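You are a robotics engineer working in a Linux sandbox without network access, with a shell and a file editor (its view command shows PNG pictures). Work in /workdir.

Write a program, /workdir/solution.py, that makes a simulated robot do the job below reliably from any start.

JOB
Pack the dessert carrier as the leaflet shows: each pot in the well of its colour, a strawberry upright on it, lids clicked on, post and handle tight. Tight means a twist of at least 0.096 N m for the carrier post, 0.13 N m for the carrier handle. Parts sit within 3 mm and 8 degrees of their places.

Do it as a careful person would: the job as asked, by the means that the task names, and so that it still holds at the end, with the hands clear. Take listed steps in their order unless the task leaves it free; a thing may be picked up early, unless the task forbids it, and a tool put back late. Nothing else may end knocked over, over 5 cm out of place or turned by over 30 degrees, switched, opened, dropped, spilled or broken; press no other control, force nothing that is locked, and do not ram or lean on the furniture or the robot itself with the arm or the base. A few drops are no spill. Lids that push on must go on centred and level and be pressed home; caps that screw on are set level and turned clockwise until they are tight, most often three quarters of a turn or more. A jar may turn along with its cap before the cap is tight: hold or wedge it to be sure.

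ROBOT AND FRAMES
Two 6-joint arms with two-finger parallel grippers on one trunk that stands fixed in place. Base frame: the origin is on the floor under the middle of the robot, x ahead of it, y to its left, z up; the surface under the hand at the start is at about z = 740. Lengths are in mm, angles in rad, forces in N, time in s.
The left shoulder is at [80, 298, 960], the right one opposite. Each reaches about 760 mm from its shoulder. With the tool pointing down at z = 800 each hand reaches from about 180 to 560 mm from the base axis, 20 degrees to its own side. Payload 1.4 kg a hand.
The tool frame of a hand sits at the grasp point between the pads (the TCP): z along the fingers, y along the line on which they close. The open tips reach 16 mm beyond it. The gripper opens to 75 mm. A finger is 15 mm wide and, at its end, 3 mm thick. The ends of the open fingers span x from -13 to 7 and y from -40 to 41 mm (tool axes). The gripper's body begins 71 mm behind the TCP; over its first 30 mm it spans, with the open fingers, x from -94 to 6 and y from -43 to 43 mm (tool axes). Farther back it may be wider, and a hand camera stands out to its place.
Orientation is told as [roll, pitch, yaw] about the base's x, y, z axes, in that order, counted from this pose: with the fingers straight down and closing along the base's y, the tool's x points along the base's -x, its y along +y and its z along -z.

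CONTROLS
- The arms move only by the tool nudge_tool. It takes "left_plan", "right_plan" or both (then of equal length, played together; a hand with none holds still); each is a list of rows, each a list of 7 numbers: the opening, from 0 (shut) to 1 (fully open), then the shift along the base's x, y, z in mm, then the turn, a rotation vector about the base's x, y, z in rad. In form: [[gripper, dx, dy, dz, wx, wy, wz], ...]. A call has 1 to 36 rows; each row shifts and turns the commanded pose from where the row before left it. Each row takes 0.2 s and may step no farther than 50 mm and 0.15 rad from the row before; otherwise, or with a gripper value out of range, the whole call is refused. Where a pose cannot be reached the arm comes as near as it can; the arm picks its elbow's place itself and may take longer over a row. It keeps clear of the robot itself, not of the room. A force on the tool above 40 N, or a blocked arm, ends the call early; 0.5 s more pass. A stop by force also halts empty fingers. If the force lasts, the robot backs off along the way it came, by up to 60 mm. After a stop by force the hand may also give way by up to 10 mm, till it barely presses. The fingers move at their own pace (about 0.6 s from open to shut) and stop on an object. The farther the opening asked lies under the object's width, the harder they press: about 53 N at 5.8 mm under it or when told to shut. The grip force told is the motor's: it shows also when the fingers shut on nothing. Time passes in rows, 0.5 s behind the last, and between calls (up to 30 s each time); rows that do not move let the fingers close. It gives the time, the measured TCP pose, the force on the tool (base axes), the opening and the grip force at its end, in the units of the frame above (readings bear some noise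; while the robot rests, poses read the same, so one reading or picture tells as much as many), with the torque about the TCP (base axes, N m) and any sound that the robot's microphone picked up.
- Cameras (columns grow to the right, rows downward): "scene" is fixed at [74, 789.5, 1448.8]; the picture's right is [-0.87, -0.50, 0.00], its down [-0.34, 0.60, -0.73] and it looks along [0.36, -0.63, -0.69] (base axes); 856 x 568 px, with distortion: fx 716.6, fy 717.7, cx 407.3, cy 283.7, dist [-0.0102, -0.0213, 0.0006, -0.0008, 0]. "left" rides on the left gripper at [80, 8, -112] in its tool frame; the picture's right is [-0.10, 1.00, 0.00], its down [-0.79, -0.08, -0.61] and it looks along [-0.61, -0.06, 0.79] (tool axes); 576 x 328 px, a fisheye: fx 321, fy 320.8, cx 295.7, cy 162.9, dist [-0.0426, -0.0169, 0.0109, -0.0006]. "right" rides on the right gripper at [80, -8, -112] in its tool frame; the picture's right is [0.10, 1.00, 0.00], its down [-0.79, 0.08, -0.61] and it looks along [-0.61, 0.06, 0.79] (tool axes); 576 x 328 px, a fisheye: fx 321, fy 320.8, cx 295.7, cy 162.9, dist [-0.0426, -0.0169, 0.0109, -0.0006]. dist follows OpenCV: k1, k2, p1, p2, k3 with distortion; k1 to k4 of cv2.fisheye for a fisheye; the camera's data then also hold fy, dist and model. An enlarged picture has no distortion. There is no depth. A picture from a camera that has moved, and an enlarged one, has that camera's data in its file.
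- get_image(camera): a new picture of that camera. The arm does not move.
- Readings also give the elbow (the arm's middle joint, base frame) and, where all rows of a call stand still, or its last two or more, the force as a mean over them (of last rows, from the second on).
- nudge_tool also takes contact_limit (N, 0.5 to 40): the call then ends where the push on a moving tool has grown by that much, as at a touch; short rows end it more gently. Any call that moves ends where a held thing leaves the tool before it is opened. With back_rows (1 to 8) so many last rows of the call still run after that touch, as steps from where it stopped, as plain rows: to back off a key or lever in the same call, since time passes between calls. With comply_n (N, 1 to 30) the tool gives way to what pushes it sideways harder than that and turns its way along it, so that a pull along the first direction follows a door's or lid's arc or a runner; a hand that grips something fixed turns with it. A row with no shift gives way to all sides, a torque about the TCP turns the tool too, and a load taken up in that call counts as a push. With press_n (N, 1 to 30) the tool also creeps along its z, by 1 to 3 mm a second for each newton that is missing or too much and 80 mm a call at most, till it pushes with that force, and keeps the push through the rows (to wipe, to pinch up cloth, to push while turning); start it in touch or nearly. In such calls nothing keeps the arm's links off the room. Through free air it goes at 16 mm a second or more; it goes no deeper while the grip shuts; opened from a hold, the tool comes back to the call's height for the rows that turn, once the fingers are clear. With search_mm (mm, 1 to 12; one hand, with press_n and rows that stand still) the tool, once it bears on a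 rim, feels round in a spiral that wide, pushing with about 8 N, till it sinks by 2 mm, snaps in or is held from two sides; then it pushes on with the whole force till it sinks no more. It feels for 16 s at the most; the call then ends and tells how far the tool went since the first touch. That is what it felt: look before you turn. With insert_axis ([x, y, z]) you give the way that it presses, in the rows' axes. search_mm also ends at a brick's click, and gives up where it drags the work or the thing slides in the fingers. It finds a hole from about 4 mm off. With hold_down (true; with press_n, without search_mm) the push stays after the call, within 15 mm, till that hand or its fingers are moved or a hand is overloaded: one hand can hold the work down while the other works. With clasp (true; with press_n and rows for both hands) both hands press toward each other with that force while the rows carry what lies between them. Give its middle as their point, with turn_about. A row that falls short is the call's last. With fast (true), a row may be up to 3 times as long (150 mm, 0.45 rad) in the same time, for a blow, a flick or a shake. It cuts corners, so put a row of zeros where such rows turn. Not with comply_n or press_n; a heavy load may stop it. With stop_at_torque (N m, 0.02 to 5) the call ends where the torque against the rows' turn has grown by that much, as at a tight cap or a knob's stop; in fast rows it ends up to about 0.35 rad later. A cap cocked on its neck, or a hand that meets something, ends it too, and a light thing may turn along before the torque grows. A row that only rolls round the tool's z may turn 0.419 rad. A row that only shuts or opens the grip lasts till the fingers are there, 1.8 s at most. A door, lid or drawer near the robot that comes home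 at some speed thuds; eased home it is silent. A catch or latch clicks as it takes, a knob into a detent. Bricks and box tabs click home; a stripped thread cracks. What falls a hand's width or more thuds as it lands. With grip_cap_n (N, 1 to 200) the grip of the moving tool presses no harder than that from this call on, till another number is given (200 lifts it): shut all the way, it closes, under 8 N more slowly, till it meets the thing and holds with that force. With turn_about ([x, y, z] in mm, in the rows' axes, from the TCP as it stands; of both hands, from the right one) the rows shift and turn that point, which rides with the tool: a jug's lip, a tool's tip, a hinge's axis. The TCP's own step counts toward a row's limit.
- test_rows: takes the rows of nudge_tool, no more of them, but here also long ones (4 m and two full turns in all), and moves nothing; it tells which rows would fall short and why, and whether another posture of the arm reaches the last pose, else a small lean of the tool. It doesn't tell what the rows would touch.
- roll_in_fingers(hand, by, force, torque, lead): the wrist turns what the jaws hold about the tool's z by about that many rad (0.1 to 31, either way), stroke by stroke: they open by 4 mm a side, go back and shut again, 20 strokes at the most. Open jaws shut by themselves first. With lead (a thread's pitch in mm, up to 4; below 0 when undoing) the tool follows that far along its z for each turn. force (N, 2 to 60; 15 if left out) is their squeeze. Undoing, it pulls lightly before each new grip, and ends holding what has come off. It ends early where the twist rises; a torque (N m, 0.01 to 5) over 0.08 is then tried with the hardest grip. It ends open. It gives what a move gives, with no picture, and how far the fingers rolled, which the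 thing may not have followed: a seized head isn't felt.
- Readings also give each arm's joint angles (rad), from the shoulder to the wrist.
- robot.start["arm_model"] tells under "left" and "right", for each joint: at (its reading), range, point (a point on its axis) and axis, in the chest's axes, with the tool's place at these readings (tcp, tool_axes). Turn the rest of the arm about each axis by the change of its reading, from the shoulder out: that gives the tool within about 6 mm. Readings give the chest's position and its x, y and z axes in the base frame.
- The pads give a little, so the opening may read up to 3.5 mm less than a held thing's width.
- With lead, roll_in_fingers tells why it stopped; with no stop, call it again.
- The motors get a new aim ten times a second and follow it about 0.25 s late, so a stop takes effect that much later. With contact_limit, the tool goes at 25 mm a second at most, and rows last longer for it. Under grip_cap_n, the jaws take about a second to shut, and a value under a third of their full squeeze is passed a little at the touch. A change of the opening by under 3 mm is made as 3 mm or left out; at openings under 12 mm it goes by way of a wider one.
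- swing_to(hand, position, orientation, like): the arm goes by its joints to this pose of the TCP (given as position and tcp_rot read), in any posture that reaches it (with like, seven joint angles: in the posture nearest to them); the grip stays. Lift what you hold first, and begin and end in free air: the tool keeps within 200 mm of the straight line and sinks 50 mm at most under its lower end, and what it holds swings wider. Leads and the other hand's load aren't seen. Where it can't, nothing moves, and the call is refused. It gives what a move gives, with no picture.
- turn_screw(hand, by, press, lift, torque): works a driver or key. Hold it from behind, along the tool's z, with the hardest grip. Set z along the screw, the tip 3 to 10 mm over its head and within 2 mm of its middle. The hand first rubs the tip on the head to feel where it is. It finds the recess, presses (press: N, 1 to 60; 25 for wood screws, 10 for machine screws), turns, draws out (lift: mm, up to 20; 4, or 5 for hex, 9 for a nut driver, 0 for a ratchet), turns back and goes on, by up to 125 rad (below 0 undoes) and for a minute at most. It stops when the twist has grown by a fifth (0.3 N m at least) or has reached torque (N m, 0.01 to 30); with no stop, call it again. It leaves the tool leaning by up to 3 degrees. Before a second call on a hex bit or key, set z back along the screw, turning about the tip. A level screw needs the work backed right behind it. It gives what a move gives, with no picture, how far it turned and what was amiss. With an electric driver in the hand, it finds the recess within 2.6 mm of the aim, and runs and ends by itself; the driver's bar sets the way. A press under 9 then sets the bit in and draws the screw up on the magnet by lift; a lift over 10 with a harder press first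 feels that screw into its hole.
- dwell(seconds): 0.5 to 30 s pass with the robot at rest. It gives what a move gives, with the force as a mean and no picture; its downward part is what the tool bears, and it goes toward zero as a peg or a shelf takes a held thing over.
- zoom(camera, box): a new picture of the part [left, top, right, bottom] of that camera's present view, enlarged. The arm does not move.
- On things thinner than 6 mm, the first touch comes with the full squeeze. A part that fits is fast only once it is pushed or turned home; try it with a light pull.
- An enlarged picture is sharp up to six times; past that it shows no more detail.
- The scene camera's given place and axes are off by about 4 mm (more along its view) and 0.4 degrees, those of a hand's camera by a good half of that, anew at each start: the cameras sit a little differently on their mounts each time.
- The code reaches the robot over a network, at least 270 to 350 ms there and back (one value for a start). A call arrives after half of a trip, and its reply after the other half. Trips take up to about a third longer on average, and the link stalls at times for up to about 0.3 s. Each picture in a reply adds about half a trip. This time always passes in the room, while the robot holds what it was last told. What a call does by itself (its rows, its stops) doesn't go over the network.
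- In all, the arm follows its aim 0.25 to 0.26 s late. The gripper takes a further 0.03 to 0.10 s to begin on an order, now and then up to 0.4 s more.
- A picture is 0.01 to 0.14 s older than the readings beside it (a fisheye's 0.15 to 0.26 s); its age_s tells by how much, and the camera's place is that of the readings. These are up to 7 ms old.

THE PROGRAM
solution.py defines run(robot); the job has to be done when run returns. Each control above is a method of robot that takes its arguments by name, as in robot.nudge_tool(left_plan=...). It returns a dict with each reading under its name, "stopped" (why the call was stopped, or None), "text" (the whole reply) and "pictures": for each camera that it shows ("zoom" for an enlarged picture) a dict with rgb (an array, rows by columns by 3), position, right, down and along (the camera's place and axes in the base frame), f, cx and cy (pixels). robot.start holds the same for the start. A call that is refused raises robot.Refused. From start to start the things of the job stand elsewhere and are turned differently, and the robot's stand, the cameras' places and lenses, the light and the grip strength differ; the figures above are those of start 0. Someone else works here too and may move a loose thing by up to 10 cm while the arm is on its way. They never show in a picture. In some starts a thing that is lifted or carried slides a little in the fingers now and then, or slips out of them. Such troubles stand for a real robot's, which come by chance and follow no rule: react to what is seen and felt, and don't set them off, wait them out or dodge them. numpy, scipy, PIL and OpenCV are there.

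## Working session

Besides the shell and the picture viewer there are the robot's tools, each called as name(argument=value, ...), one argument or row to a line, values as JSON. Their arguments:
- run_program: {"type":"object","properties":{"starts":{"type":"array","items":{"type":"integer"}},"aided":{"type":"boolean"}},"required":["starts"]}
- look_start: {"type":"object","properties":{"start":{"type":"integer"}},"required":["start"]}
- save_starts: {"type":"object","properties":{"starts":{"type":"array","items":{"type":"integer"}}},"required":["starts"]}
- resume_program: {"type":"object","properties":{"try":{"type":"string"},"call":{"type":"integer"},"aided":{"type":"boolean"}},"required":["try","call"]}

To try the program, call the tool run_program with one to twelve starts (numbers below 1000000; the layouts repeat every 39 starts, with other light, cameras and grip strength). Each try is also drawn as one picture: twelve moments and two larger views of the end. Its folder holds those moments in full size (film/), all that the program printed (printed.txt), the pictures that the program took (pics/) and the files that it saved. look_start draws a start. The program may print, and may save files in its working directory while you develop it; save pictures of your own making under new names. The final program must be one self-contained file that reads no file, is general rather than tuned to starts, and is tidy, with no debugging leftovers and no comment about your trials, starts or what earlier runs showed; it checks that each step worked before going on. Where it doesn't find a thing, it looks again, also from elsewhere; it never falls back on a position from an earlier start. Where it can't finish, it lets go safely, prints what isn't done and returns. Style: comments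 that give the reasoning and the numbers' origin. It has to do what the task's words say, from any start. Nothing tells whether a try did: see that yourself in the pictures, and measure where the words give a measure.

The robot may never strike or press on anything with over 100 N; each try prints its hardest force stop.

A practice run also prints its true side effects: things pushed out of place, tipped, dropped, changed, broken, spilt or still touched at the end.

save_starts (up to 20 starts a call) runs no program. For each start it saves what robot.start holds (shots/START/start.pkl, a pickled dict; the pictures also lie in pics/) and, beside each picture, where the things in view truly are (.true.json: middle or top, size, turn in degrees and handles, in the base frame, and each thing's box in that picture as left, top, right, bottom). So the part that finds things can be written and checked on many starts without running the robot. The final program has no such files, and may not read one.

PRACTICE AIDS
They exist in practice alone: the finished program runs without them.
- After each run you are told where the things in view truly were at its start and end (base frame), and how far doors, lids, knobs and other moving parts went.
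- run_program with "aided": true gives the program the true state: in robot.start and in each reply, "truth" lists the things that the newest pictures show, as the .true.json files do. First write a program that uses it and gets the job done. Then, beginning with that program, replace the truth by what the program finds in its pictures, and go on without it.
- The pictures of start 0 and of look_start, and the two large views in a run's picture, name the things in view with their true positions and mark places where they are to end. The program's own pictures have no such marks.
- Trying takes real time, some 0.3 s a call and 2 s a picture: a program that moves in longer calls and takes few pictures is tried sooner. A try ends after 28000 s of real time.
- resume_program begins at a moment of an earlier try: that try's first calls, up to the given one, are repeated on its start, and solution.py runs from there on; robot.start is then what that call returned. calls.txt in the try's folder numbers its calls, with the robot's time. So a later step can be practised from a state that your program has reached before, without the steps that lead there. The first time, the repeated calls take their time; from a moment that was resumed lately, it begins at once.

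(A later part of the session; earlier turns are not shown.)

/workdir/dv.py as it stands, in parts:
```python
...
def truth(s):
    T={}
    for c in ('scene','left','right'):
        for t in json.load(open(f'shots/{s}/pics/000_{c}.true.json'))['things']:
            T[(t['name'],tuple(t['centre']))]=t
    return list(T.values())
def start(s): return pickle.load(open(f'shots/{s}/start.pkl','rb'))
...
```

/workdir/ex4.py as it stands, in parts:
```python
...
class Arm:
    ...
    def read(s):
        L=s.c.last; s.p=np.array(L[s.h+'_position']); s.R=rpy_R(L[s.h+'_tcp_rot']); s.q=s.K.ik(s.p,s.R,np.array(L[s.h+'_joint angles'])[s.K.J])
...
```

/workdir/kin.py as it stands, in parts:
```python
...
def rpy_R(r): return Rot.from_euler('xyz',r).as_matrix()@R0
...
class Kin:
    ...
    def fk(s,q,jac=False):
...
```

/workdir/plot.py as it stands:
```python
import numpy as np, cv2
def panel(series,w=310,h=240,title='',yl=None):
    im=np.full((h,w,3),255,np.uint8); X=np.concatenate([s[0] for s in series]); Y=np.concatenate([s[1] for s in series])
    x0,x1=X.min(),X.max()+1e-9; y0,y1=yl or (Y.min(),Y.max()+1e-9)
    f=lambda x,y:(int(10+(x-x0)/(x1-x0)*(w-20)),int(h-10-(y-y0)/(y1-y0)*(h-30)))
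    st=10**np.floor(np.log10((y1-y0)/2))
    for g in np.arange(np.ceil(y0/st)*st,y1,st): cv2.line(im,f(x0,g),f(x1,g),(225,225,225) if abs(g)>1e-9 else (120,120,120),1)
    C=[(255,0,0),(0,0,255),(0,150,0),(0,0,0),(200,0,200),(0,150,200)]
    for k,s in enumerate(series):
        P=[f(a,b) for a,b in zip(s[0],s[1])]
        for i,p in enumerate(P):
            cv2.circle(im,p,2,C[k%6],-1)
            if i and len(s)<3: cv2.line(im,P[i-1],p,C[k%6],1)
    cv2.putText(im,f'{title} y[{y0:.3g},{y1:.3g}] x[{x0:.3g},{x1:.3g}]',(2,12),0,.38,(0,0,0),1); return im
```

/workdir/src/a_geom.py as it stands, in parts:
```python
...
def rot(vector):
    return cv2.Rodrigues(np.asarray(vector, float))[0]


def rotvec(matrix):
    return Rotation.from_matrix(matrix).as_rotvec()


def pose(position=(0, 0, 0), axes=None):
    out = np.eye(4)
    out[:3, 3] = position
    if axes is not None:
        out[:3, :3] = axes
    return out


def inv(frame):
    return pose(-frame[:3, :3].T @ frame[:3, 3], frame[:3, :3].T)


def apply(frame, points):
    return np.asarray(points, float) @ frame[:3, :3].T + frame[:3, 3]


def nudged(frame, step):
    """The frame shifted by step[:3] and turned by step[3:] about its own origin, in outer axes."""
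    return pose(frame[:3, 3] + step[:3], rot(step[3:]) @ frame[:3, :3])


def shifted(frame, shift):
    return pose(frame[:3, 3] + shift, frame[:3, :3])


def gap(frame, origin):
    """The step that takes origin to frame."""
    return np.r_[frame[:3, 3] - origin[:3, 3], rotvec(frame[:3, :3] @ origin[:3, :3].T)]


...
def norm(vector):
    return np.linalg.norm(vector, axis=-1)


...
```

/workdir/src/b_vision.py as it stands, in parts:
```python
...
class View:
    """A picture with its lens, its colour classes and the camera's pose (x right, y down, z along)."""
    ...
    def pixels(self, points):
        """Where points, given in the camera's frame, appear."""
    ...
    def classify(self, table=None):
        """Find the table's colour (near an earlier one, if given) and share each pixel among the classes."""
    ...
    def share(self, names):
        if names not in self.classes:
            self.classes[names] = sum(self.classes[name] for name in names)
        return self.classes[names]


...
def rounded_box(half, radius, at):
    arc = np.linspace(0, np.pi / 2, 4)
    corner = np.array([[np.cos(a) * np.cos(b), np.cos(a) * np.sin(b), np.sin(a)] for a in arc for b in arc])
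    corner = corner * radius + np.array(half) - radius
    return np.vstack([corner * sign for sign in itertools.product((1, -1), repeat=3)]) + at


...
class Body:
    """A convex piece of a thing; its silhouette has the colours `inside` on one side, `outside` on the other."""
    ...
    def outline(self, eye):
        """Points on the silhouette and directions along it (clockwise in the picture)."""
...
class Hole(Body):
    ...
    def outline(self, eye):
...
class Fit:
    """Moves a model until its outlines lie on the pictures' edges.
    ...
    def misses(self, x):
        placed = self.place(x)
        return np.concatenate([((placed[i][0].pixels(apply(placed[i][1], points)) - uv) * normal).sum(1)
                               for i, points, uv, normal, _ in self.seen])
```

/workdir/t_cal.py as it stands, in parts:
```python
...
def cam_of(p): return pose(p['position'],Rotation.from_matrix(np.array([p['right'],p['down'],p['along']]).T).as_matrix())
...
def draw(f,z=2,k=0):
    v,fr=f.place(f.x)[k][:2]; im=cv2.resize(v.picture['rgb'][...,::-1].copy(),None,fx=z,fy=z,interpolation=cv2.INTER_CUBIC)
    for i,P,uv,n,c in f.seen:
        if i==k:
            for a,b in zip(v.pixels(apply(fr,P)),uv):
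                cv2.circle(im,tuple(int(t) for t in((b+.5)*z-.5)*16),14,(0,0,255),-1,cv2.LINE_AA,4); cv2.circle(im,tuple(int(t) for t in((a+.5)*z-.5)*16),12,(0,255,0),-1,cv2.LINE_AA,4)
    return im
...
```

```bash
cd /workdir && cat > t_fing4.py <<'EOF'
exec(open('t_cal.py').read().split("if __name__")[0])
from kin import rpy_R
import dv
def fingers(S,w):
    out=[]
    sec=lambda z,x0,x1,t:[(x,y,z) for x in(x0,x1) for y in(S[0],t)]
    a=sec(S[1],S[2],S[3],S[4]); b=sec(S[5],S[6],S[7],S[8]); c=sec(-45,S[9],S[10],S[11])
    for s in(1,-1):
        for P,n in((a+b,40),(b+c,40)): out.append(Body((np.array(P)+[0,w/2,0])*[1,s,1],('black','grey'),None,n))
    return out
def screens(B,w): return B+[Body(rounded_box((60,80,25),1,(-50,0,-67)),None)]
S=np.array([0,16,-4,7,3,-7,-20,6,8,-46,6,24.])
V=[]
for s in range(0,39):
    st=dv.start(s)
    for h in('right','left'):
        p=st['pictures'][h]; M=inv(pose(st[h+'_position'],rpy_R(st[h+'_tcp_rot'])))@cam_of(p); M[:3,3]=[80,-8 if h=='right' else 8,-112]
        v=View(p,M).classify(); v.classes={('black','grey'):v.share(('black','grey'))}; v.colour=None; V.append((v,M,h))
for it in range(4):
    B=fingers(S,75); F=[Fit(lambda x,v=v,M=M:[(v,inv(nudged(M,x)),B,screens(B,75))],np.zeros(6),[2.5]*3+[.004]*3,(12,6,3,2)) for v,M,h in V]
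    X=np.array([f.x for f in F]); print('mean',X[::2].mean(0)*[1,1,1,57,57,57],X[1::2].mean(0)*[1,1,1,57,57,57],'sd',X.std(0)*[1,1,1,57,57,57],'sup',np.percentile([f.support for f in F],[0,10,50]),np.median([np.median(abs(f.misses(f.x))) for f in F]))
    # shape update
    def res(S2,f,v,M,x):
        fr=inv(nudged(M,x)); uvs=np.vstack([s[2] for s in f.seen]); R=[]
        for b,(i,P,uv,n,c) in zip(f.bodies,f.seen): pass
    A=[];r=[]
    for f,(v,M,h) in zip(F,V):
        def dist(S2,x):
            fr=inv(nudged(M,x)); eye=inv(fr)[:3,3]; out=[]
            B2=fingers(S2,75)
            for b,(i,P,uv,n,c) in zip(B2,f.seen):
                b.count=200; o=v.pixels(apply(fr,b.outline(eye)[0])); k=norm(o[None]-uv[:,None]).argmin(1); out.append(((o[k]-uv)*n).sum(1))
            return np.concatenate(out)
        if len(f.seen)!=4: continue
        d=dist(S,f.x); w=1/(1+(d/1.)**2)
        Js=np.stack([(dist(S+e*.3,f.x)-d)/.3 for e in np.eye(len(S))],1); sp=np.array([2.5]*3+[.004]*3); Jx=np.stack([(dist(S,f.x+e*.1)-d)/.1 for e in np.diag(sp)],1)
        J=np.vstack([np.c_[Js,Jx]*w[:,None]/1.5,np.c_[np.zeros((6,len(S))),np.eye(6)]]); rr=np.r_[d*w/1.5,f.x/sp]
        Q=np.eye(len(rr))-J[:,len(S):]@np.linalg.pinv(J[:,len(S):]); A.append(Q@J[:,:len(S)]); r.append(Q@rr)
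    A=np.vstack(A+[np.eye(len(S))]); S=S-np.linalg.lstsq(A,np.r_[np.concatenate(r),np.zeros(len(S))],rcond=None)[0]; print(S)
print(np.sqrt(np.diag(F[0].cover)))
o=np.argsort([f.support for f in F])
cv2.imwrite('v/a.png',np.vstack([np.hstack([draw(F[i],2)[180:560,120:1020] for i in pr]) for pr in(o[:2],o[2:4],o[40:42])]))
EOF
time python3 t_fing4.py
```

```text
mean [ 0.86  0.77  0.59 -0.02 -0.   -0.01] [ 0.43  0.23  0.94  0.   -0.01 -0.01] sd [1.68 1.29 1.65 0.03 0.02 0.03] sup [0.63 0.82 0.94] 0.3582514326727636
[  0.19  16.06  -4.13   7.15   3.11  -7.64 -22.62   5.87   8.3  -45.72   6.33  23.22]
mean [ 0.95  0.71  0.14 -0.06  0.01  0.02] [ 0.49  0.28  0.54  0.02 -0.   -0.02] sd [1.73 1.29 1.91 0.05 0.03 0.04] sup [0.77 0.9  0.98] 0.18069684974288663
[  0.2   15.85  -4.33   7.03   3.    -9.05 -24.57   6.11   8.13 -45.6    6.67  22.37]
mean [ 0.68  0.72 -0.   -0.06  0.01  0.01] [ 0.19  0.26  0.4   0.01  0.   -0.01] sd [1.75 1.29 1.99 0.05 0.02 0.04] sup [0.8  0.93 0.98] 0.13848668856481183
[  0.16  15.61  -4.57   6.84   2.9  -10.27 -25.79   6.38   7.85 -45.6    6.82  21.78]
mean [ 0.34  0.75 -0.03 -0.05  0.01  0.01] [-0.14  0.22  0.35 -0.    0.   -0.01] sd [1.75 1.29 2.   0.05 0.02 0.04] sup [0.79 0.94 0.98] 0.13338152578390353
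[  0.16  15.52  -4.76   6.79   2.88 -11.02 -26.24   6.66   7.69 -45.6    7.    21.47]
[0.43 0.59 0.63 0.   0.   0.  ]
real	0m37.181s
user	0m36.383s
sys	0m1.176s
```

View /workdir/v/a.png

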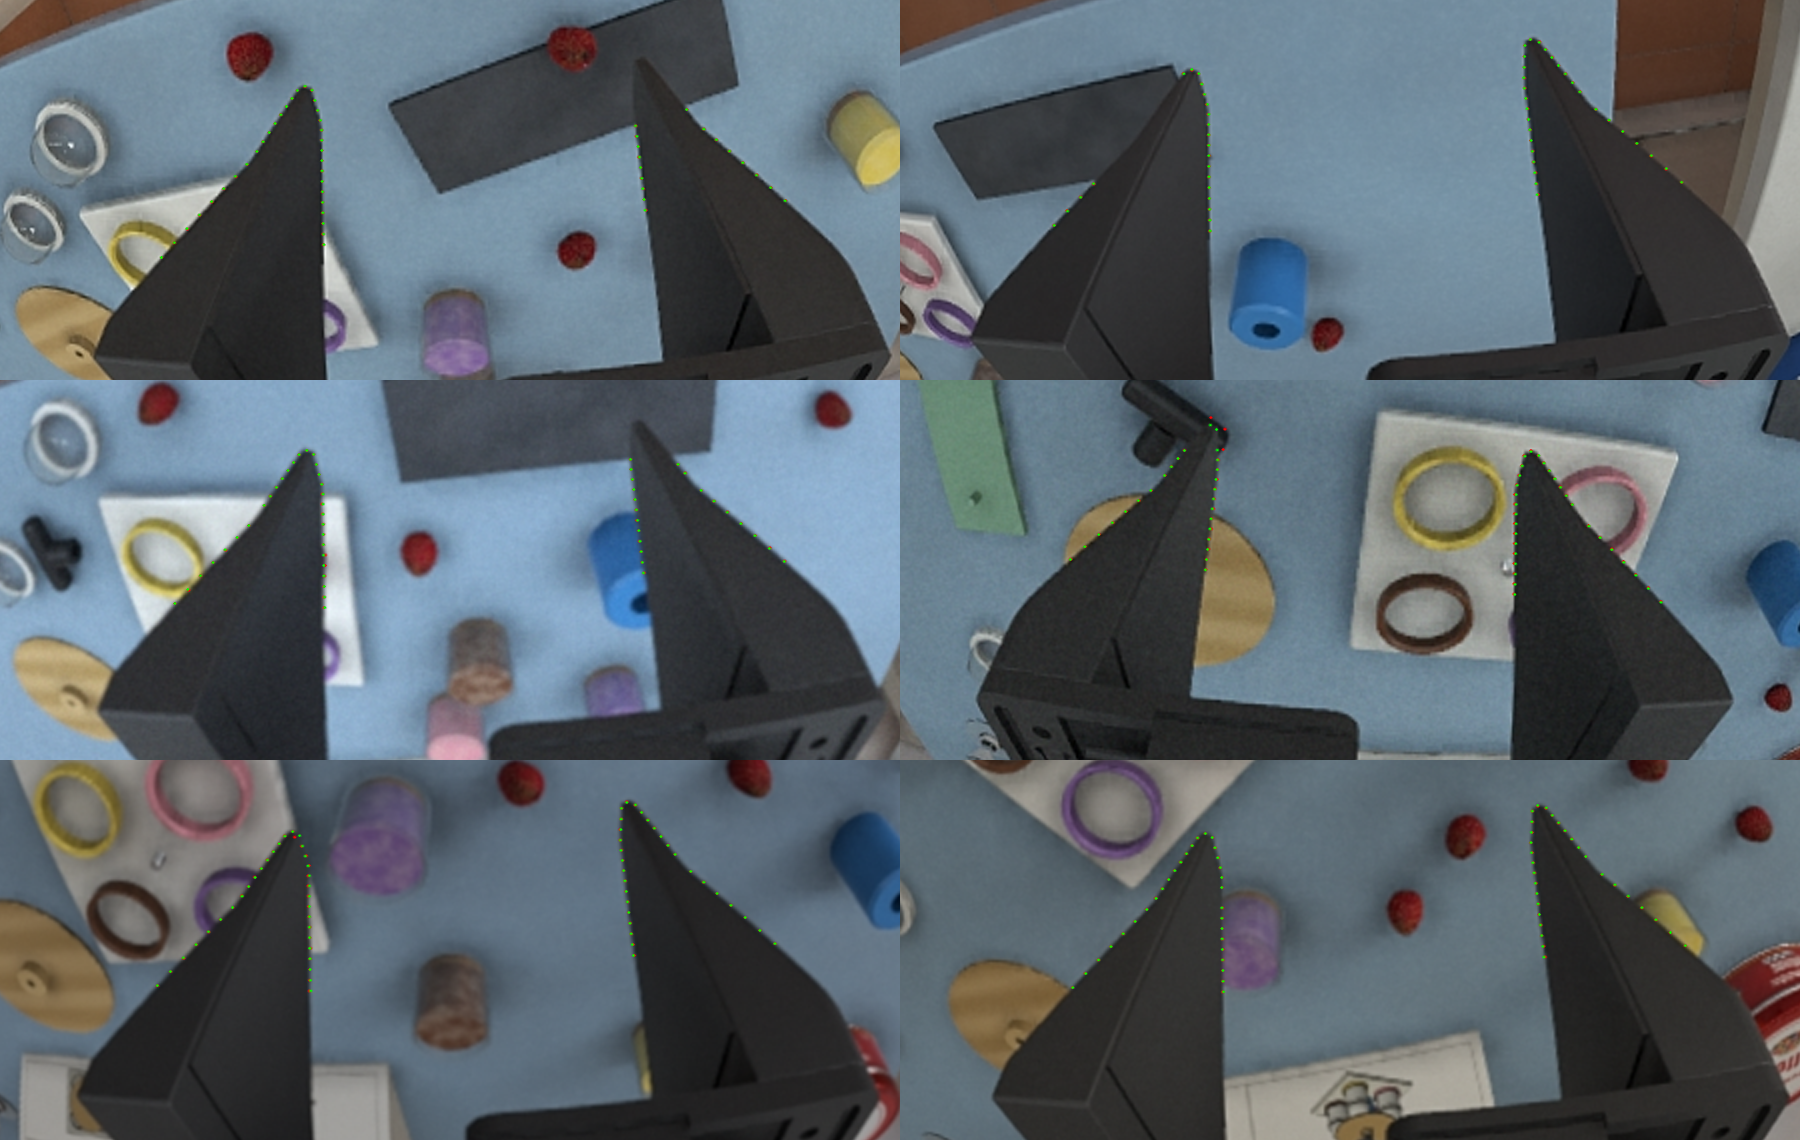

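```bash
cd /workdir && cat > t_k.py <<'EOF'
exec(open('t_cal.py').read().split("if __name__")[0])
from kin import rpy_R,Kin
import dv,collections
np.set_printoptions(precision=3)
Z=[]
for s in range(39):
    st=dv.start(s)
    for h in('right','left'):
        K=Kin(st,h); q=np.array([0,0,0,0,np.pi/2,0]); R=np.eye(3); t=np.zeros(3); P=[]
        for i in range(6):
            P.append(R@K.pt[i]+t); Q=rot(K.ax[i]*(q[i]-K.at[i])); t=t+R@(K.pt[i]-Q@K.pt[i]); R=R@Q
        p,R=K.fk(q); Z.append(np.r_[np.ravel(P),p,rotvec(R),st['chest position']])
Z=np.array(Z); print(Z[::2].mean(0).reshape(-1,3),Z[::2].std(0).max(),Z[1::2].mean(0)[-9:])
D=collections.defaultdict(list); S={}
for s in range(39):
    T=dv.truth(s)
    for a,b in itertools.combinations(T,2):
        n=lambda t:t['name'].split()[-1]
        d=norm(np.subtract(a['centre'],b['centre'])[:2]); D[tuple(sorted((n(a),n(b))))].append((round(d),s)); S[a['name']]=a['size']
print(S); print({k:sorted(v)[:2] for k,v in D.items() if min(v)[0]<200})
EOF
python3 t_k.py; python3 - <<'EOF'
import pickle,numpy as np
D=pickle.load(open('/workdir/runs/008_start2/D.pkl','rb')); print(type(D),len(D),D[0] if isinstance(D,list) else D.keys())
EOF
cat an2.py
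```

```text
[[  60.    -300.     919.1  ]
 [  80.007 -299.971  960.   ]
 [  80.006 -299.98  1223.999]
 [  20.021 -299.976 1468.991]
 [ -19.487 -299.997 1542.983]
 [  20.009 -300.005 1578.288]
 [  64.022 -300.008 1709.279]
 [   0.       0.       0.   ]
 [  -0.008   -0.018  959.972]] 0.11518501253957027 [  64.002  299.998 1709.32    -0.       0.      -0.      -0.008   -0.018  959.972]
{'carrier base': [190.0, 190.0, 28.0], 'strawberry fluff pot': [54.0, 54.0, 60.0], 'small strawberry': [27.0, 28.0, 30.0], 'lemon fluff pot': [54.0, 54.0, 60.0], 'chocolate fluff pot': [54.0, 54.0, 60.0], 'blueberry fluff pot': [54.0, 54.0, 60.0], 'cool pack': [54.0, 54.0, 68.0], 'keeper disc': [164.0, 164.0, 18.0], 'dome lid': [61.0, 61.0, 38.0]}
{('base', 'pot'): [(151, 30), (153, 2)], ('base', 'strawberry'): [(137, 27), (141, 36)], ('base', 'pack'): [(182, 13), (207, 28)], ('base', 'lid'): [(150, 35), (154, 38)], ('pot', 'strawberry'): [(66, 4), (67, 5)], ('pot', 'pot'): [(88, 8), (88, 17)], ('pack', 'pot'): [(80, 16), (92, 9)], ('disc', 'pot'): [(155, 10), (183, 32)], ('lid', 'pot'): [(86, 2), (90, 5)], ('strawberry', 'strawberry'): [(55, 0), (63, 6)], ('pack', 'strawberry'): [(72, 5), (79, 11)], ('lid', 'strawberry'): [(74, 37), (78, 13)], ('disc', 'lid'): [(135, 26), (142, 16)], ('lid', 'lid'): [(80, 7), (82, 24)], ('lid', 'post'): [(95, 5), (95, 19)]}
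<class 'list'> 208 ('right', 0, array([0.64530364, 0.73202298, 1.15674951, 1.238838  , 1.5788571 ,
       0.03318125]), array([0.64528757, 0.71548029, 1.1657783 , 1.24636708, 1.57150425,
       0.04616066]), [-2.4, -0.6, -0.7], [0.0, -0.01, 0.01])
import pickle
from kin import *
from plot import *
np.set_printoptions(linewidth=200,suppress=True,precision=2)
rows=[]
for s in(2,10,15):
    D=pickle.load(open(f'runs/008_start{s}/D.pkl','rb')); st=pickle.load(open(f'runs/008_start{s}/log.pkl','rb'))[0][2]
    for h in('right','left'):
        K=Kin(st,h); d=[x for x in D if x[0]==h]; qc=np.array([x[2] for x in d]); q=np.array([x[3] for x in d]); n=np.array([x[1] for x in d])
        tau=np.array([K.fk(x[3],True)[2].T@np.r_[np.array(x[4])/1000,x[5]] for x in d]); e=(qc-q)
        m=n<=0
        print(s,h,'kp',np.array([np.polyfit(e[m,i],tau[m,i],1)[0] for i in range(6)]),'tau0',np.array([np.polyfit(e[m,i],tau[m,i],1)[1] for i in range(6)]),'creep',(abs(q[65::2]-q[64::2]).max(0)*1e3))
        if s!=15: rows.append(np.hstack([panel([((q[:64,i]-qc[0,i])*1e3,e[:64,i]*1e3),((q[65::2,i]-qc[0,i])*1e3,e[65::2,i]*1e3,0)],title=f'{s}{h[0]} j{i}',yl=(-32,32)) for i in range(6)]))
cv2.imwrite('v/a.png',np.vstack(rows))
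```

```bash
cd /workdir && python3 an2.py; sed -n 1,60p ex4.py | grep -n "def run" -A40
```

```text
2 right kp [ -5.67  -3.58 -22.46   5.87  -1.23  -1.84] tau0 [-0.04 -0.   -0.04 -0.02  0.01 -0.  ] creep [2.03 4.64 4.37 4.92 4.12 6.  ]
2 left kp [-16.61  -3.23 -34.48 -14.03  -0.36  -2.99] tau0 [ 0.02  0.1  -0.12  0.06 -0.01  0.  ] creep [ 1.94  4.2   5.97 10.39  6.98  3.72]
10 right kp [ -7.16   3.71 -31.51  18.95  -1.    -1.42] tau0 [ 0.02  0.08 -0.01 -0.03 -0.01  0.  ] creep [ 2.    6.45 14.24 13.43  6.04  5.38]
10 left kp [-17.65  -8.61 -16.07   1.74   0.95  -2.17] tau0 [-0.01  0.01  0.04  0.01 -0.   -0.  ] creep [ 4.13  4.57 10.59 16.92  6.52  3.67]
15 right kp [-14.28   0.68 -33.73  22.63  -1.27  -2.2 ] tau0 [-0.02  0.05 -0.1   0.    0.   -0.  ] creep [1.25 3.39 6.05 8.13 7.   6.12]
15 left kp [-11.92   2.24 -30.67  10.37  -3.34  -2.01] tau0 [ 0.04  0.06 -0.09  0.03 -0.01  0.  ] creep [ 1.87  6.04  8.75 12.39 10.76  8.49]
43:def run(robot):
44-    c=Log(robot); A={h:Arm(c,h) for h in('left','right')}; Arm.rep=lambda *a:None
45-    rng=np.random.default_rng(int(A['left'].p[0]*10)); D=[]
46-    for h,p,yaw,tilt in(('right',[380,-60,900],0.6,0),('left',[560,200,900],-.2,.5)):
47-        a=A[h]; a.line(p,pose_R(yaw,tilt)); q0=a.qc.copy()
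48-        amp=np.array([18,45,45,36,24,24])*1e-3; per=rng.permutation([24,28,32,36,40,44]); ph=rng.uniform(0,1,6)*0
49-        for k in range(64):
50-            x=(k/per+ph)%1; tri=np.where(x<.25,4*x,np.where(x<.75,2-4*x,4*x-4))
51-            r=a.send([q0+amp*tri],still=0); D.append((h,0,a.qc.copy(),a.q.copy(),r[h+'_force'],r[h+'_torque']))
52-        for k in range(20):
53-            n=[1,3,6][k%3]; q1=a.qc.copy(); q2=q0+amp*1.3*rng.uniform(-1,1,6)
54-            r=a.send([q1+(q2-q1)*(i+1)/n for i in range(n)],still=0); D.append((h,n,a.qc.copy(),a.q.copy(),r[h+'_force'],r[h+'_torque']))
55-            r=c('dwell',seconds=.5); a.read(); D.append((h,-1,a.qc.copy(),a.q.copy(),r[h+'_force'],r[h+'_torque']))
56-        if h=='right': a.line([300,-300,980],pose_R(0))
57-    c.save(); pickle.dump(D,open('D.pkl','wb'))
```

View /workdir/v/a.png

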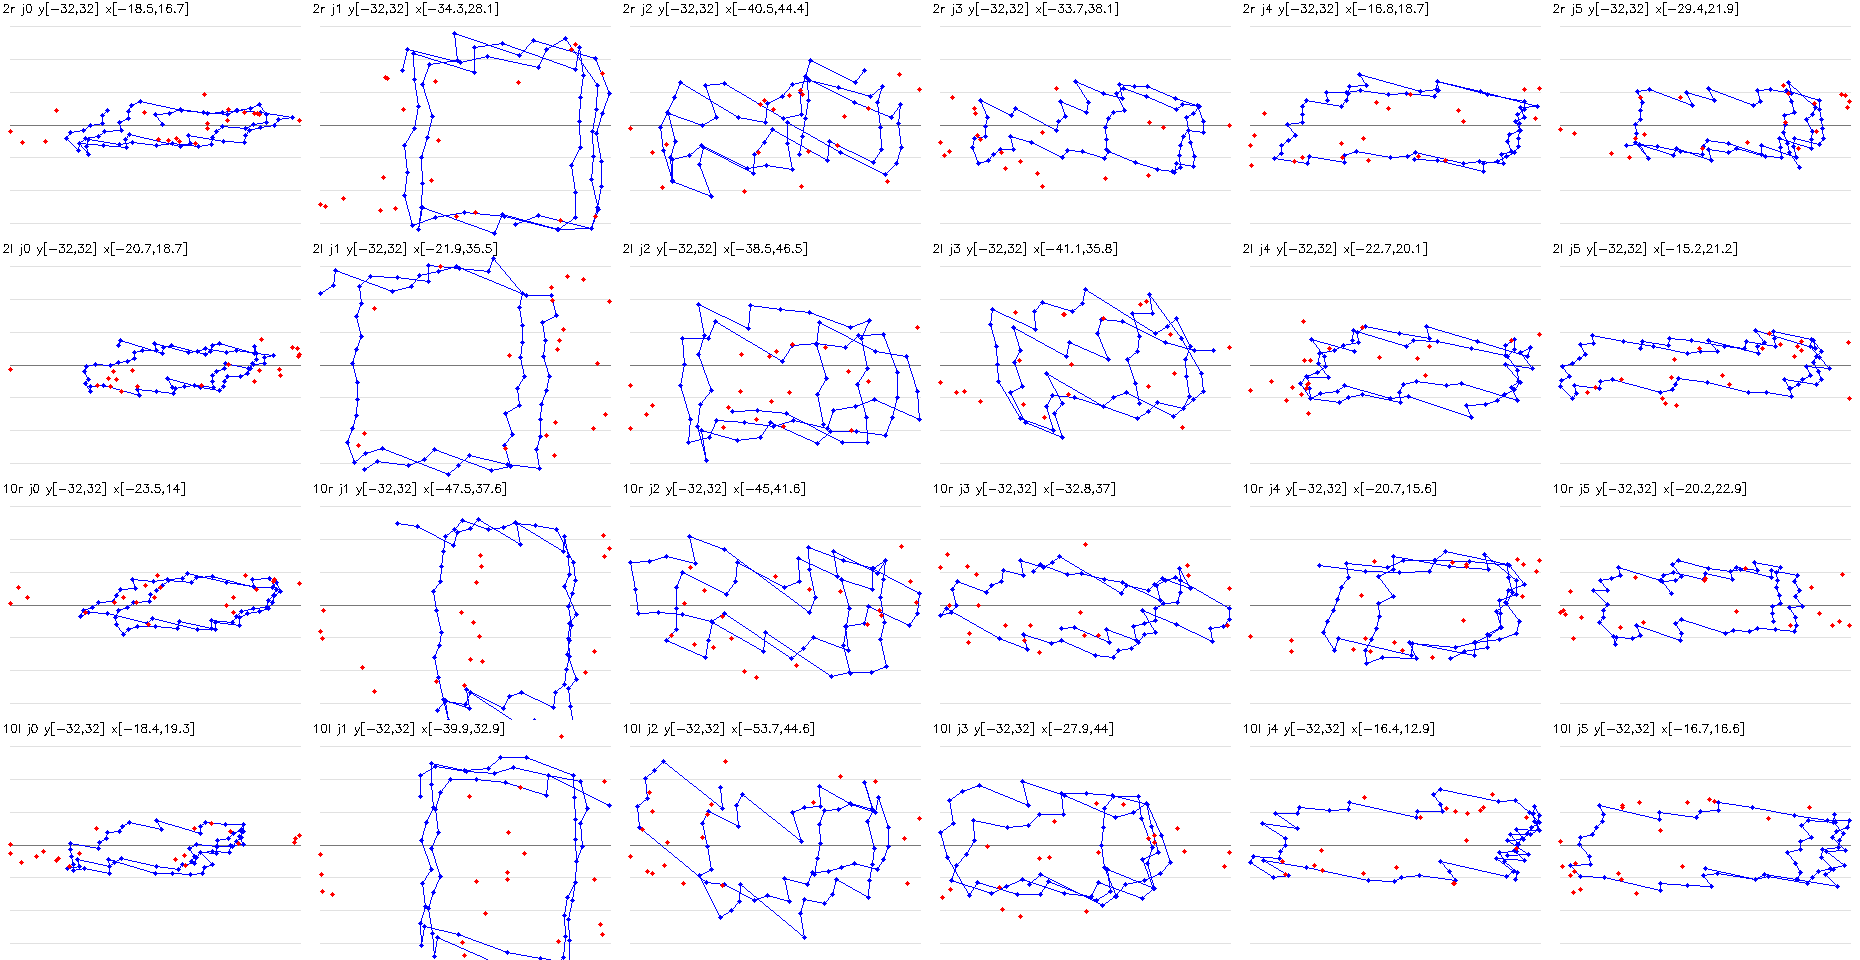

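```bash
cd /workdir && cat > t_n.py <<'EOF'
exec(open('t_cal.py').read().split("if __name__")[0])
from kin import rpy_R,Kin
for run in('007_start25','008_start10'):
    L=pickle.load(open(f'runs/{run}/log.pkl','rb')); st=L[0][2]; h='right'; K=Kin(st,h); E=[];C=[]
    for i,(n,k,r) in enumerate(L):
        if h+'_position' in r:
            q=np.array(r[h+'_joint angles'])[K.J]; T=pose(*K.fk(q)); T2=pose(r[h+'_position'],rpy_R(r[h+'_tcp_rot'])); E.append(gap(T2,T)); last=n
        if n=='get_image' and h in r['pictures']:
            c=cam_of(r['pictures'][h]); C.append(np.r_[gap(inv(T)@c,pose((80,-8,-112),rot(np.array([-30.6,-27.75,81.1])/57.3)))*[1,1,1,1e3,1e3,1e3],gap(inv(T2)@c,pose((80,-8,-112),rot(np.array([-30.6,-27.75,81.1])/57.3)))*[1,1,1,1e3,1e3,1e3],last=='dwell'])
    print(np.mean(E,0)*[1,1,1,1e3,1e3,1e3],np.std(E,0)*[1,1,1,1e3,1e3,1e3])
    if C: print(np.array(C)[:13])
    else:
        idle=np.array([np.r_[r['right_joint angles'],r['right_position'],r['right_tcp_rot'],r['right_force'],r['right_torque']] for n,k,r in L[-60:] if 'right_position' in r]); print(idle.std(0)*([1e3]*7+[1]*3+[1e3]*3+[1]*6))
print(L[20][2]['text'])
EOF
python3 t_n.py
```

```text
[ 0.04  0.04  0.06 -0.15  0.32  0.05] [0.29 0.24 0.28 0.93 1.05 1.16]
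[[-0.38  1.34 -0.25 -0.22 -1.14  0.05 -0.83  1.13 -0.2  -0.08 -0.93  0.06  0.  ]
 [-1.21 -0.54  0.03  1.91  1.69  1.42 -0.93 -0.55 -0.22  2.87  1.23  0.4   1.  ]
 [-0.73 -0.41  0.18  1.36  2.56  2.   -0.93 -0.27  0.42  1.72  2.39  0.    0.  ]
 [-0.8   0.96 -0.01  1.81 -1.67  0.67 -0.85  1.04  0.27  0.81 -1.69  1.27  1.  ]
 [-1.47  0.24 -0.52  0.76  0.91 -0.07 -1.62  0.12 -0.35  1.87  1.92 -0.17  0.  ]
 [-1.06 -1.03  0.4  -0.18  2.75 -0.03 -0.87 -0.92  0.01  0.44  1.96  0.03  1.  ]
 [-1.16 -0.9  -0.29  2.58  1.93  0.18 -1.1  -0.93  0.08  2.76  1.34  0.16  0.  ]
 [-0.86 -0.87  0.27  1.02  1.28  0.26 -1.02 -0.54 -0.27  1.76  2.79  0.56  1.  ]
 [-0.97  1.05  0.6   1.9   0.53 -0.82 -1.2   1.01  0.71  2.16 -2.22  0.07  0.  ]
 [-1.54  0.47  0.38  1.45 -0.3   0.3  -1.71  0.63  0.64  2.75 -0.35 -0.61  1.  ]
 [-0.54  1.65  0.2  -1.39 -1.93  0.3  -0.95  1.51  0.08 -1.93 -2.4   0.69  0.  ]
 [-0.44  1.41 -0.05  0.82 -2.52  0.07 -0.67  1.49 -0.02 -0.14 -1.32  1.07  1.  ]
 [-1.91 -0.13  0.34  3.32  0.23 -0.54 -1.8  -0.01  0.07  2.73  0.19 -0.27  0.  ]]
[-0.01 -0.01 -0.09  0.1  -0.2  -0.23] [0.26 0.25 0.25 0.9  0.94 1.07]
[0.   1.66 0.   1.07 0.95 1.   0.7  0.21 0.1  0.18 0.49 0.   0.   0.58 0.51 0.45 0.02 0.02 0.02]
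t: 24.7
left_position: [295.1, 159.5, 991.8]
left_tcp_rot: [0.007, -0.004, -0.008]
left_force: [1.3, -0.7, 0.5]
left_torque: [0.01, -0.01, 0.01]
left_width: 74.9
left_gripper_force: 0.0
left_joint angles: [0.471, 0.154, 0.0, 1.611, 1.375, 1.578, 0.463]
left_elbow: [114.2, 271.9, 1221.0]
right_position: [377.4, -55.8, 892.5]
right_tcp_rot: [0.0, 0.035, 0.588]
right_force: [0.2, 0.4, -1.5]
right_torque: [-0.02, 0.0, -0.01]
right_width: 74.9
right_gripper_force: 0.1
right_joint angles: [0.648, 0.759, 0.0, 1.134, 1.285, 1.569, 0.059]
right_elbow: [221.1, -177.9, 1152.1]
right joints allow a turn about the tool's z of: [2.094, -2.094]
chest position: [0.0, -0.1, 960.0]
chest axes: [[1.0, 0.0, 0.0], [0.0, 1.0, 0.0], [0.0, 0.0, 1.0]]
```

```bash
cd /workdir && cat > src/c_arm.py <<'EOF'
# ---------------------------------------------------------------------- arms

# Link lengths as robot.start["arm_model"] gives them, with all joints at zero.
SHOULDER_OUT, UPPER_ARM, FOREARM, ELBOW_KINK, WRIST = 20.0, 264.0, 252.24, 0.2402, 74.0
TCP_FROM_WRIST = np.array([44.0, 0.0, 166.3])
JOINTS = [0, 1, 3, 4, 5, 6]  # of the seven readings; the third is fixed
YAW, SHOULDER, ELBOW, PITCH, SWING, ROLL = range(6)
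STIFFNESS = np.array([80.0, 80.0, 80.0, 10.0, 10.0, 10.0])  # N m/rad, from the sag under a known load
OPEN = 75.0

# The true hand is not where it is read. Its error is modelled by joint offsets, joint sag per N m
# and a shift and tilt of the arm's foot; these are their expected sizes.
ERROR_SPREAD = np.array([0.04] * 6 + [0.004, 0.004, 0.012, 0.012] + [3.0] * 3 + [0.012] * 3)

# Friction leaves a joint behind its command by (1, load, way, way * |load|) times these, in rad.
LAG_GUESS = 1e-3 * np.array([[0, 0, 6, 0], [0, 0, 10, 1.6], [2, 0, 11, 0], [0, 0, 10, 0], [0, 0, 10, 0], [0, 0, 9, 0]])
LAG_SPREAD = 1e-3 * np.array([[1, 1, 2, 1], [4, 0.6, 4, 0.5], [4, 0.6, 4, 0.5], [3, 3, 4, 3], [3, 3, 4, 3], [2, 1, 4, 1]])


class Trouble(Exception):
    """A step did not work."""


def turns(axis, angles):
    return Rotation.from_rotvec(np.outer(np.ravel(angles), np.eye(3)[axis])).as_matrix().reshape(*np.shape(angles), 3, 3)


def finger(width, side):
    """The corners of a finger's tip, middle and root sections (x from, x to, thickness, z), from its silhouette."""
    sections = ((-4.6, 6.9, 2.9, 15.7), (-26, 6.5, 7.8, -10.5), (-46, 7, 22, -45), (-62, 7, 26, -50), (-66, 7, 26, -66))
    return np.array([[(x, side * (width / 2 + y), z) for x in (back, front) for y in (0.15, thick)]
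                     for back, front, thick, z in sections])


def hand_screens(width):
    """What the hand hides from its own camera."""
    pieces = [Body(np.vstack(finger(width, side)[k:k + n]), ("black", "grey"), count=40)
              for side in (1, -1) for k, n in ((0, 2), (1, 2), (2, 3))]
    return pieces + [Body(rounded_box((51, 56, 20), 1, (-42, 0, -81)), None)]


class Arm:
    """One arm: its kinematics, its calibration and moves that make up for joint friction."""

    def __init__(self, robot, name):
        self.robot, self.name, self.side = robot, name, 1 if name == "right" else -1
        model = robot.start["arm_model"][name]
        self.limits = np.array(model["range"])[JOINTS] + [0.04, -0.04]
        self.limits[ELBOW, 0] = 0.55  # short of the straight arm, where small steps need great joint moves
        self.root = np.array([*model["point"][0][:2], robot.start["chest position"][2]])
        self.errors, self.sightings = np.zeros(len(ERROR_SPREAD)), []
        self.lags, self.lag_model = [[] for _ in JOINTS], LAG_GUESS.copy()
        self.read(robot.start)
        self.command, self.way = self.q.copy(), np.zeros(6)
        self.opening, self.table, self.held = self.width, None, None
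        self.mount = inv(self.forward(self.q)) @ camera_pose(robot.start["pictures"][name])

    # -- kinematics

    def forward(self, q):
        """The tool's pose for joint angles, as the robot reckons it."""
        q = np.moveaxis(np.asarray(q, float), -1, 0)
        upper, fore, pitch = q[1], q[1] + q[2] - ELBOW_KINK, q[1] + q[2] + q[3]
        out = SHOULDER_OUT + UPPER_ARM * np.sin(upper) + FOREARM * np.sin(fore) + WRIST * np.sin(pitch)
        up = UPPER_ARM * np.cos(upper) + FOREARM * np.cos(fore) + WRIST * np.cos(pitch)
        yaw = self.side * q[0]
        frame = np.zeros((*np.shape(out), 4, 4))
        frame[..., :3, :3] = (turns(2, yaw) @ turns(1, pitch) @ turns(0, self.side * (q[4] - np.pi / 2))
                              @ turns(2, self.side * q[5]))
        wrist = self.root + np.stack([out * np.cos(yaw), out * np.sin(yaw), up], -1)
        frame[..., :3, 3], frame[..., 3, 3] = wrist + frame[..., :3, :3] @ TCP_FROM_WRIST, 1
        return frame

    def wrist_angles(self, yaw, axes):
        local = turns(2, -yaw) @ axes
        return (np.arctan2(-local[..., 0, 2], -local[..., 2, 2]) + np.pi,
                np.pi / 2 - self.side * np.arcsin(local[..., 1, 2].clip(-1, 1)),
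                self.side * np.arctan2(local[..., 1, 0], local[..., 1, 1]))

    def backward(self, frame):
        x, y, z = np.moveaxis(frame[..., :3, 3] - frame[..., :3, :3] @ TCP_FROM_WRIST - self.root, -1, 0)
        yaw = np.arctan2(y, x)
        pitch, swing, roll = self.wrist_angles(yaw, frame[..., :3, :3])
        out, up = np.hypot(x, y) - SHOULDER_OUT - WRIST * np.sin(pitch), z - WRIST * np.cos(pitch)
        bend = np.arccos(np.clip((out ** 2 + up ** 2 - UPPER_ARM ** 2 - FOREARM ** 2) / (2 * UPPER_ARM * FOREARM), -1, 1))
        upper = np.arctan2(out, up) - np.arctan2(FOREARM * np.sin(bend), UPPER_ARM + FOREARM * np.cos(bend))
        return np.stack([self.side * yaw, upper, bend + ELBOW_KINK, pitch - upper - bend - ELBOW_KINK, swing, roll], -1)

    @staticmethod
    def loads(q):
        """Rough gravity torques (N m) on the joints, for links of about a kilogram each."""
        q = np.moveaxis(np.asarray(q, float), -1, 0)
        pitch = q[1] + q[2] + q[3]
        hand = np.sin(pitch) * (1.0 + 0.6 * np.sin(q[4]))
        elbow = 5.2 * np.sin(q[1] + q[2] - ELBOW_KINK) + hand
        return np.stack([0 * hand, 8.5 * np.sin(q[1]) + elbow, elbow, hand, 0.6 * np.cos(pitch) * np.cos(q[4]), 0 * hand], -1)

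    def bends(self, q, errors):
        return errors[:6] + self.loads(q) * np.r_[0, errors[6:10], 0]

    def foot(self, errors):
        return nudged(pose(self.root), errors[10:]) @ pose(-self.root)

    def tool(self, q=None, errors=None):
        """Where the tool truly is."""
        q, errors = self.q if q is None else q, self.errors if errors is None else errors
        return self.foot(errors) @ self.forward(q + self.bends(q, errors))

    def solve(self, frame):
        """The joint readings at which the tool truly is at frame."""
        true = self.backward(inv(self.foot(self.errors)) @ frame)
        return true - self.bends(true - self.bends(true, self.errors), self.errors)

    def room(self, q):
        """How far the joints are from their limits; negative where a pose is out of reach."""
        return np.minimum(q - self.limits[:, 0], self.limits[:, 1] - q).min(-1)

    def slopes(self, q, point=(0, 0, 0), model=None):
        """Shift of a point of the tool, and the tool's turn, per rad of each joint."""
        frames = (model or self.tool)(q + 1e-5 * np.vstack([np.zeros(6), np.eye(6)])) @ pose(point)
        return np.stack([gap(frame, frames[0]) for frame in frames[1:]], 1) / 1e-5

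    # -- readings and rows

    def read(self, reply):
        """Blend the joint readings (good to 0.8 mrad) with the tool's (0.2 mm, 0.5 mrad)."""
        q = np.array(reply[self.name + "_joint angles"])[JOINTS]
        frame = pose(reply[self.name + "_position"],
                     Rotation.from_euler("xyz", reply[self.name + "_tcp_rot"]).as_matrix() @ DOWN_AXES)
        weight = np.array([4e-3] * 3 + [1.6] * 3)
        slopes = self.slopes(q, model=self.forward) * weight[:, None]
        self.q = q + np.linalg.solve(slopes.T @ slopes + np.eye(6), slopes.T @ (gap(frame, self.forward(q)) * weight))
        self.width, self.squeeze = reply[self.name + "_width"], reply[self.name + "_gripper_force"]
        self.force, self.torque = np.array(reply[self.name + "_force"]), np.array(reply[self.name + "_torque"])
        self.reply = reply

    def send(self, commands, still=2, **options):
        """Command a series of joint angles, one to a row; False if the robot stopped early."""
        rows, last = [], self.forward(self.command)
        for frame in self.forward(commands):
            step = gap(frame, last)
            parts = int(max(norm(step[:3]) / 49.5, norm(step[3:]) / 0.149)) + 1
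            rows += [step / parts] * parts
            last = frame
        rows = [[self.opening / OPEN, *map(float, row)] for row in rows + [np.zeros(6)] * still]
        for first in range(0, len(rows), 36):
            self.read(self.robot.nudge_tool(**{self.name + "_plan": rows[first:first + 36]}, **options))
            if self.reply["stopped"]:
                self.resync()
                return False
        self.command = np.array(commands[-1])
        return True

    def resync(self):
        """After a stop the robot's commanded pose is unknown: give it a known one, where the arm is."""
        reply = self.reply
        self.command, self.way = self.q.copy(), np.zeros(6)
        frame = self.forward(self.q)
        angles = Rotation.from_matrix(frame[:3, :3] @ DOWN_AXES).as_euler("xyz")
        try:
            self.read(self.robot.swing_to(hand=self.name, position=frame[:3, 3].tolist(), orientation=angles.tolist(),
                                          like=list(reply[self.name + "_joint angles"])))
        except self.robot.Refused:
            pass
        self.reply = reply

    # -- friction

    def lag_terms(self, q, way):
        load = self.loads(q)
        return np.stack([np.ones(6), load, way, way * abs(load)], -1)

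    def lag(self, q, way):
        return (self.lag_terms(q, way) * self.lag_model).sum(1)

    def learn_lag(self, moved):
        """Refit the friction of the joints that have just slid to rest in free air."""
        terms = self.lag_terms(self.q, self.way)
        for k in np.flatnonzero(moved):
            lag = self.command[k] - self.q[k]
            if abs(lag - terms[k] @ self.lag_model[k]) < 0.025:
                self.lags[k] = self.lags[k][-40:] + [np.r_[terms[k] * LAG_SPREAD[k], lag - terms[k] @ LAG_GUESS[k]]]
                data = np.array(self.lags[k]) / 0.003
                change = np.linalg.solve(data[:, :4].T @ data[:, :4] + np.eye(4), data[:, :4].T @ data[:, 4])
                self.lag_model[k] = LAG_GUESS[k] + change * LAG_SPREAD[k]

    def follow(self, path, free=True, extra=0.0, **options):
        """Go through joint angles, each joint's command leading it by its friction, plus `extra`."""
        commands, reached, slid = [], self.q.copy(), np.zeros(6)
        for q, more in zip(path, np.broadcast_to(extra, np.shape(path))):
            moves = abs(q - reached) > 5e-4
            way = np.where(moves, np.sign(q - reached), self.way)
            slid = np.where(way == self.way, slid, 0) + abs(q - reached) * moves
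            self.way, reached = way, np.where(moves, q, reached)
            # A joint that is to stay is commanded to the middle of its friction, where it sticks best.
            commands.append(reached + self.lag(reached, way * (slid > 0)) + more)
        done = self.send(np.array(commands), **options)
        if done and free:
            self.learn_lag(slid > 0.012)
        return done

    def glide(self, path, speed=46.0, **options):
        """Follow a line of joint angles at up to `speed` mm a row, easing in and out."""
        path = np.vstack([self.q, path])
        frames = self.forward(path)
        turn = Rotation.from_matrix(frames[1:, :3, :3] @ frames[:-1, :3, :3].transpose(0, 2, 1)).magnitude()
        rows = np.r_[0, np.cumsum(np.maximum(norm(np.diff(frames[:, :3, 3], axis=0)) / speed, turn / 0.135) + 1e-9)]
        count = np.arange(int(rows[-1]) + 3)
        marks = np.cumsum(np.minimum(np.minimum((count + 1) / 2, (len(count) - count) ** 1.5 / 6), 1))
        marks *= rows[-1] / marks[-1]
        return self.follow(np.stack([np.interp(marks, rows, angle) for angle in path.T], 1), **options)

    # -- moves

    def line(self, start, end):
        """Joint angles along a straight line between two poses of the tool."""
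        step = gap(end, start)
        shares = np.linspace(0, 1, int(max(norm(step[:3]) / 8, norm(step[3:]) / 0.05)) + 2)[1:]
        return self.solve(np.array([nudged(start, share * step) for share in shares]))

    def sweep(self, start, end):
        """Joint angles from one posture to another, with the hand kept level in between."""
        shares = np.linspace(0, 1, int(abs(end - start).max() / 0.04) + 2)[1:, None]
        path = start + shares * (end - start)
        axes = self.forward(path)[:, :3, :3]
        up = np.einsum("nij,nj->ni", axes, (1 - shares) * self.forward(start)[2, :3] + shares * axes[-1, 2])
        axes = Rotation.from_rotvec(np.cross(up / norm(up)[:, None], UP)).as_matrix() @ axes
        pitch, swing, roll = self.wrist_angles(self.side * path[:, YAW], axes)
        path[:, PITCH:] = np.c_[pitch - path[:, SHOULDER] - path[:, ELBOW], swing, roll]
        return path.clip(*(self.limits + [-0.03, 0.03]).T)

    def nearest(self, target, point=(0, 0, 0), tilt=0.02, height=0.3):
        """Joint angles that bring a point of the tool to its place at the target pose, moving few joints.

        The wrist's joints stop more exactly than the great ones, so they do the work as long as the
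        tool's attitude stays within `tilt` and the point's height within `height`.
        """
        goal, weight = target @ pose(point), np.array([1, 1, 0.3 / height, 5, 5, 5])
        for joints in ([PITCH, SWING], [PITCH, SWING, ROLL], [SHOULDER, PITCH, SWING], [SHOULDER, PITCH, SWING, ROLL],
                       [YAW, SHOULDER, PITCH, SWING, ROLL], [SHOULDER, ELBOW, PITCH, SWING, ROLL]):
            q = self.q.copy()
            for _ in range(3):
                miss = gap(goal, self.tool(q) @ pose(point))
                q[joints] += np.linalg.lstsq(self.slopes(q, point)[:, joints] * weight[:, None], miss * weight, rcond=None)[0]
            miss = gap(goal, self.tool(q) @ pose(point))
            if (norm(miss[:2]) < 0.3 and abs(miss[2]) < height and norm(miss[3:5]) < tilt and abs(miss[5]) < 0.04
                    and self.room(q) > -0.03):
                return q
        return self.solve(target)

    def settle(self, target, point=(0, 0, 0), within=0.8, tilt=0.02, height=2.5, tries=4):
        """Correct the pose until the point is within so many mm of its place; gives the remaining miss."""
        for left in range(tries, -1, -1):
            miss = gap(target @ pose(point), self.tool() @ pose(point))
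            if left == 0 or (norm(miss[:2]) < within and abs(miss[2]) < height + 0.5 and norm(miss[3:5]) < 1.3 * tilt
                             and abs(miss[5]) < 0.06):
                return miss
            self.glide([self.nearest(target, point, tilt, height)], 8)

    def grip(self, opening, force=200.0):
        """Move the fingers, pressing with no more than `force`."""
        self.opening = float(np.clip(opening, 0, OPEN))
        self.send([self.command], still=0, grip_cap_n=force)
        for _ in range(6):
            before = self.width
            if abs(self.width - self.opening) < 2:
                break
            self.send([self.command], still=0)
            if abs(self.width - before) < 0.5 and self.squeeze > 0.3 * min(force, 10):
                break

    def rest(self):
        """Take the friction's lead out of the command, so that nothing pulls on what the hand touches."""
        self.way = np.zeros(6)
        return self.send([self.q + self.lag(self.q, self.way)], still=0)

    # -- the camera

    def look(self):
        picture = self.robot.get_image(camera=self.name)["pictures"][self.name]
        view = View(picture, self.tool() @ self.mount)
        view.arm, view.q, view.opening = self, self.q.copy(), self.width
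        self.mask(view)
        self.table = view.classify(self.table).table
        return view

    def mask(self, view):
        view.hidden[:] = 0
        for body in hand_screens(view.opening):
            outline = view.pixels(apply(inv(self.mount), body.outline(self.mount[:3, 3])[0]))
            cv2.fillPoly(view.hidden, [np.rint(outline).astype(np.int32)], 1)
        view.hidden = cv2.dilate(view.hidden, np.ones((7, 7), np.uint8))

    def calibrate_mount(self, views):
        """Find where the camera sits on the hand from the outline of the open fingers."""
        screens = hand_screens(OPEN)
        edges, rest = [screens[k] for k in (0, 1, 3, 4)], Body(rounded_box((60, 80, 25), 1, (-50, 0, -67)), None)
        for view in views:
            view.hidden[:] = 0
        fit = Fit(lambda x: [(view, inv(nudged(self.mount, x)), edges, edges + [rest]) for view in views],
                  np.zeros(6), [2.5] * 3 + [0.003] * 3, (12, 6, 3, 2))
        if fit.support > 0.5:
            self.mount = nudged(self.mount, fit.x)
        for view in views:
            self.mask(view)


def camera_pose(picture):
    return pose(picture["position"],
                Rotation.from_matrix(np.array([picture["right"], picture["down"], picture["along"]]).T).as_matrix())


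EOF
cat > dev.py <<'EOF'
import glob,pickle,time,json,os,sys
exec(''.join(open(f).read() for f in sorted(glob.glob('/workdir/src/*.py'))))
np.set_printoptions(linewidth=200,suppress=True,precision=2)
COL=dict(table=(170,140,110),white=(255,255,255),black=(0,0,0),grey=(110,110,110),yellow=(0,255,255),pink=(200,150,255),purple=(200,0,160),brown=(20,60,120),red=(0,0,255),blue=(255,60,0),wood=(90,170,210),green=(80,200,80),floor=(0,120,255))
def classimg(v): return sum(v.classes[k][...,None]*np.array(c) for k,c in COL.items()).astype(np.uint8)
def big(v,z=2): return cv2.resize(v.picture['rgb'][...,::-1].copy(),None,fx=z,fy=z,interpolation=cv2.INTER_CUBIC)
def dots(im,uv,z,col,r=12):
    for a in uv:
        if np.isfinite(a).all() and abs(a).max()<5000: cv2.circle(im,tuple(int(t) for t in((a+.5)*z-.5)*16),r,col,-1,cv2.LINE_AA,4)
def draw(f,z=2,k=0,im=None):
    v,fr=f.place(f.x)[k][:2]; im=big(v,z) if im is None else im
    for i,P,uv,n,c in f.seen:
        if i==k: dots(im,uv,z,(0,0,255),14); dots(im,v.pixels(apply(fr,P)),z,(0,255,0))
    return im
def sheet(ims,cols,path='/workdir/v/a.png'):
    h=max(i.shape[0] for i in ims); w=max(i.shape[1] for i in ims); ims=[np.pad(i,((0,h-i.shape[0]),(0,w-i.shape[1]),(0,0))) for i in ims]
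    ims+=[ims[0]*0]*(-len(ims)%cols); cv2.imwrite(path,np.vstack([np.hstack(ims[i:i+cols]) for i in range(0,len(ims),cols)]))
class Still:
    class Refused(Exception): pass
    def __init__(s,st): s.start=st
    def get_image(s,camera): return s.start
def start(s): return pickle.load(open(f'/workdir/shots/{s}/start.pkl','rb'))
DEG=np.array([1,1,1,57.3,57.3,57.3])
EOF
cat > t1.py <<'EOF'
exec(open('dev.py').read())
st=start(0); rng=np.random.default_rng(0); ims=[]
from kin import Kin
for h in('left','right'):
    a=Arm(Still(st),h); K=Kin(st,h); Q=a.q+rng.uniform(-.6,.6,(5,6))
    print([abs(gap(a.forward(q),pose(*K.fk(q)))).max().round(2) for q in Q],abs(a.backward(a.forward(Q))-Q).max())
    a.errors=rng.normal(size=16)*ERROR_SPREAD; print(abs(a.solve(a.tool(Q))-Q).max()); a.errors*=0
    print(abs(a.sweep(Q[0],Q[1])[-1]-Q[1]).max())
    v=a.look(); t=time.time(); a.calibrate_mount([v]); print(time.time()-t,a.mount[:3,3]); im=big(v,1.5); im[cv2.resize(v.hidden,None,fx=1.5,fy=1.5)>0]//=3; ims.append(im)
    t=time.time(); a.nearest(shifted(a.tool(),[2,1,-15])); print(time.time()-t)
sheet(ims,2)
EOF
python3 t1.py
```

```text
[np.float64(0.1), np.float64(0.08), np.float64(0.15), np.float64(0.13), np.float64(0.12)] 1.1102230246251565e-15
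2.3865414952209396e-05
0.26752984390804224
0.07658886909484863 [  78.78    6.99 -110.92]
0.025248289108276367
[np.float64(0.18), np.float64(0.06), np.float64(0.05), np.float64(0.14), np.float64(0.17)] 6.661338147750939e-16
6.479999693720373e-06
5.551115123125783e-17
0.059157609939575195 [  77.72   -7.13 -110.27]
0.018779754638671875
```

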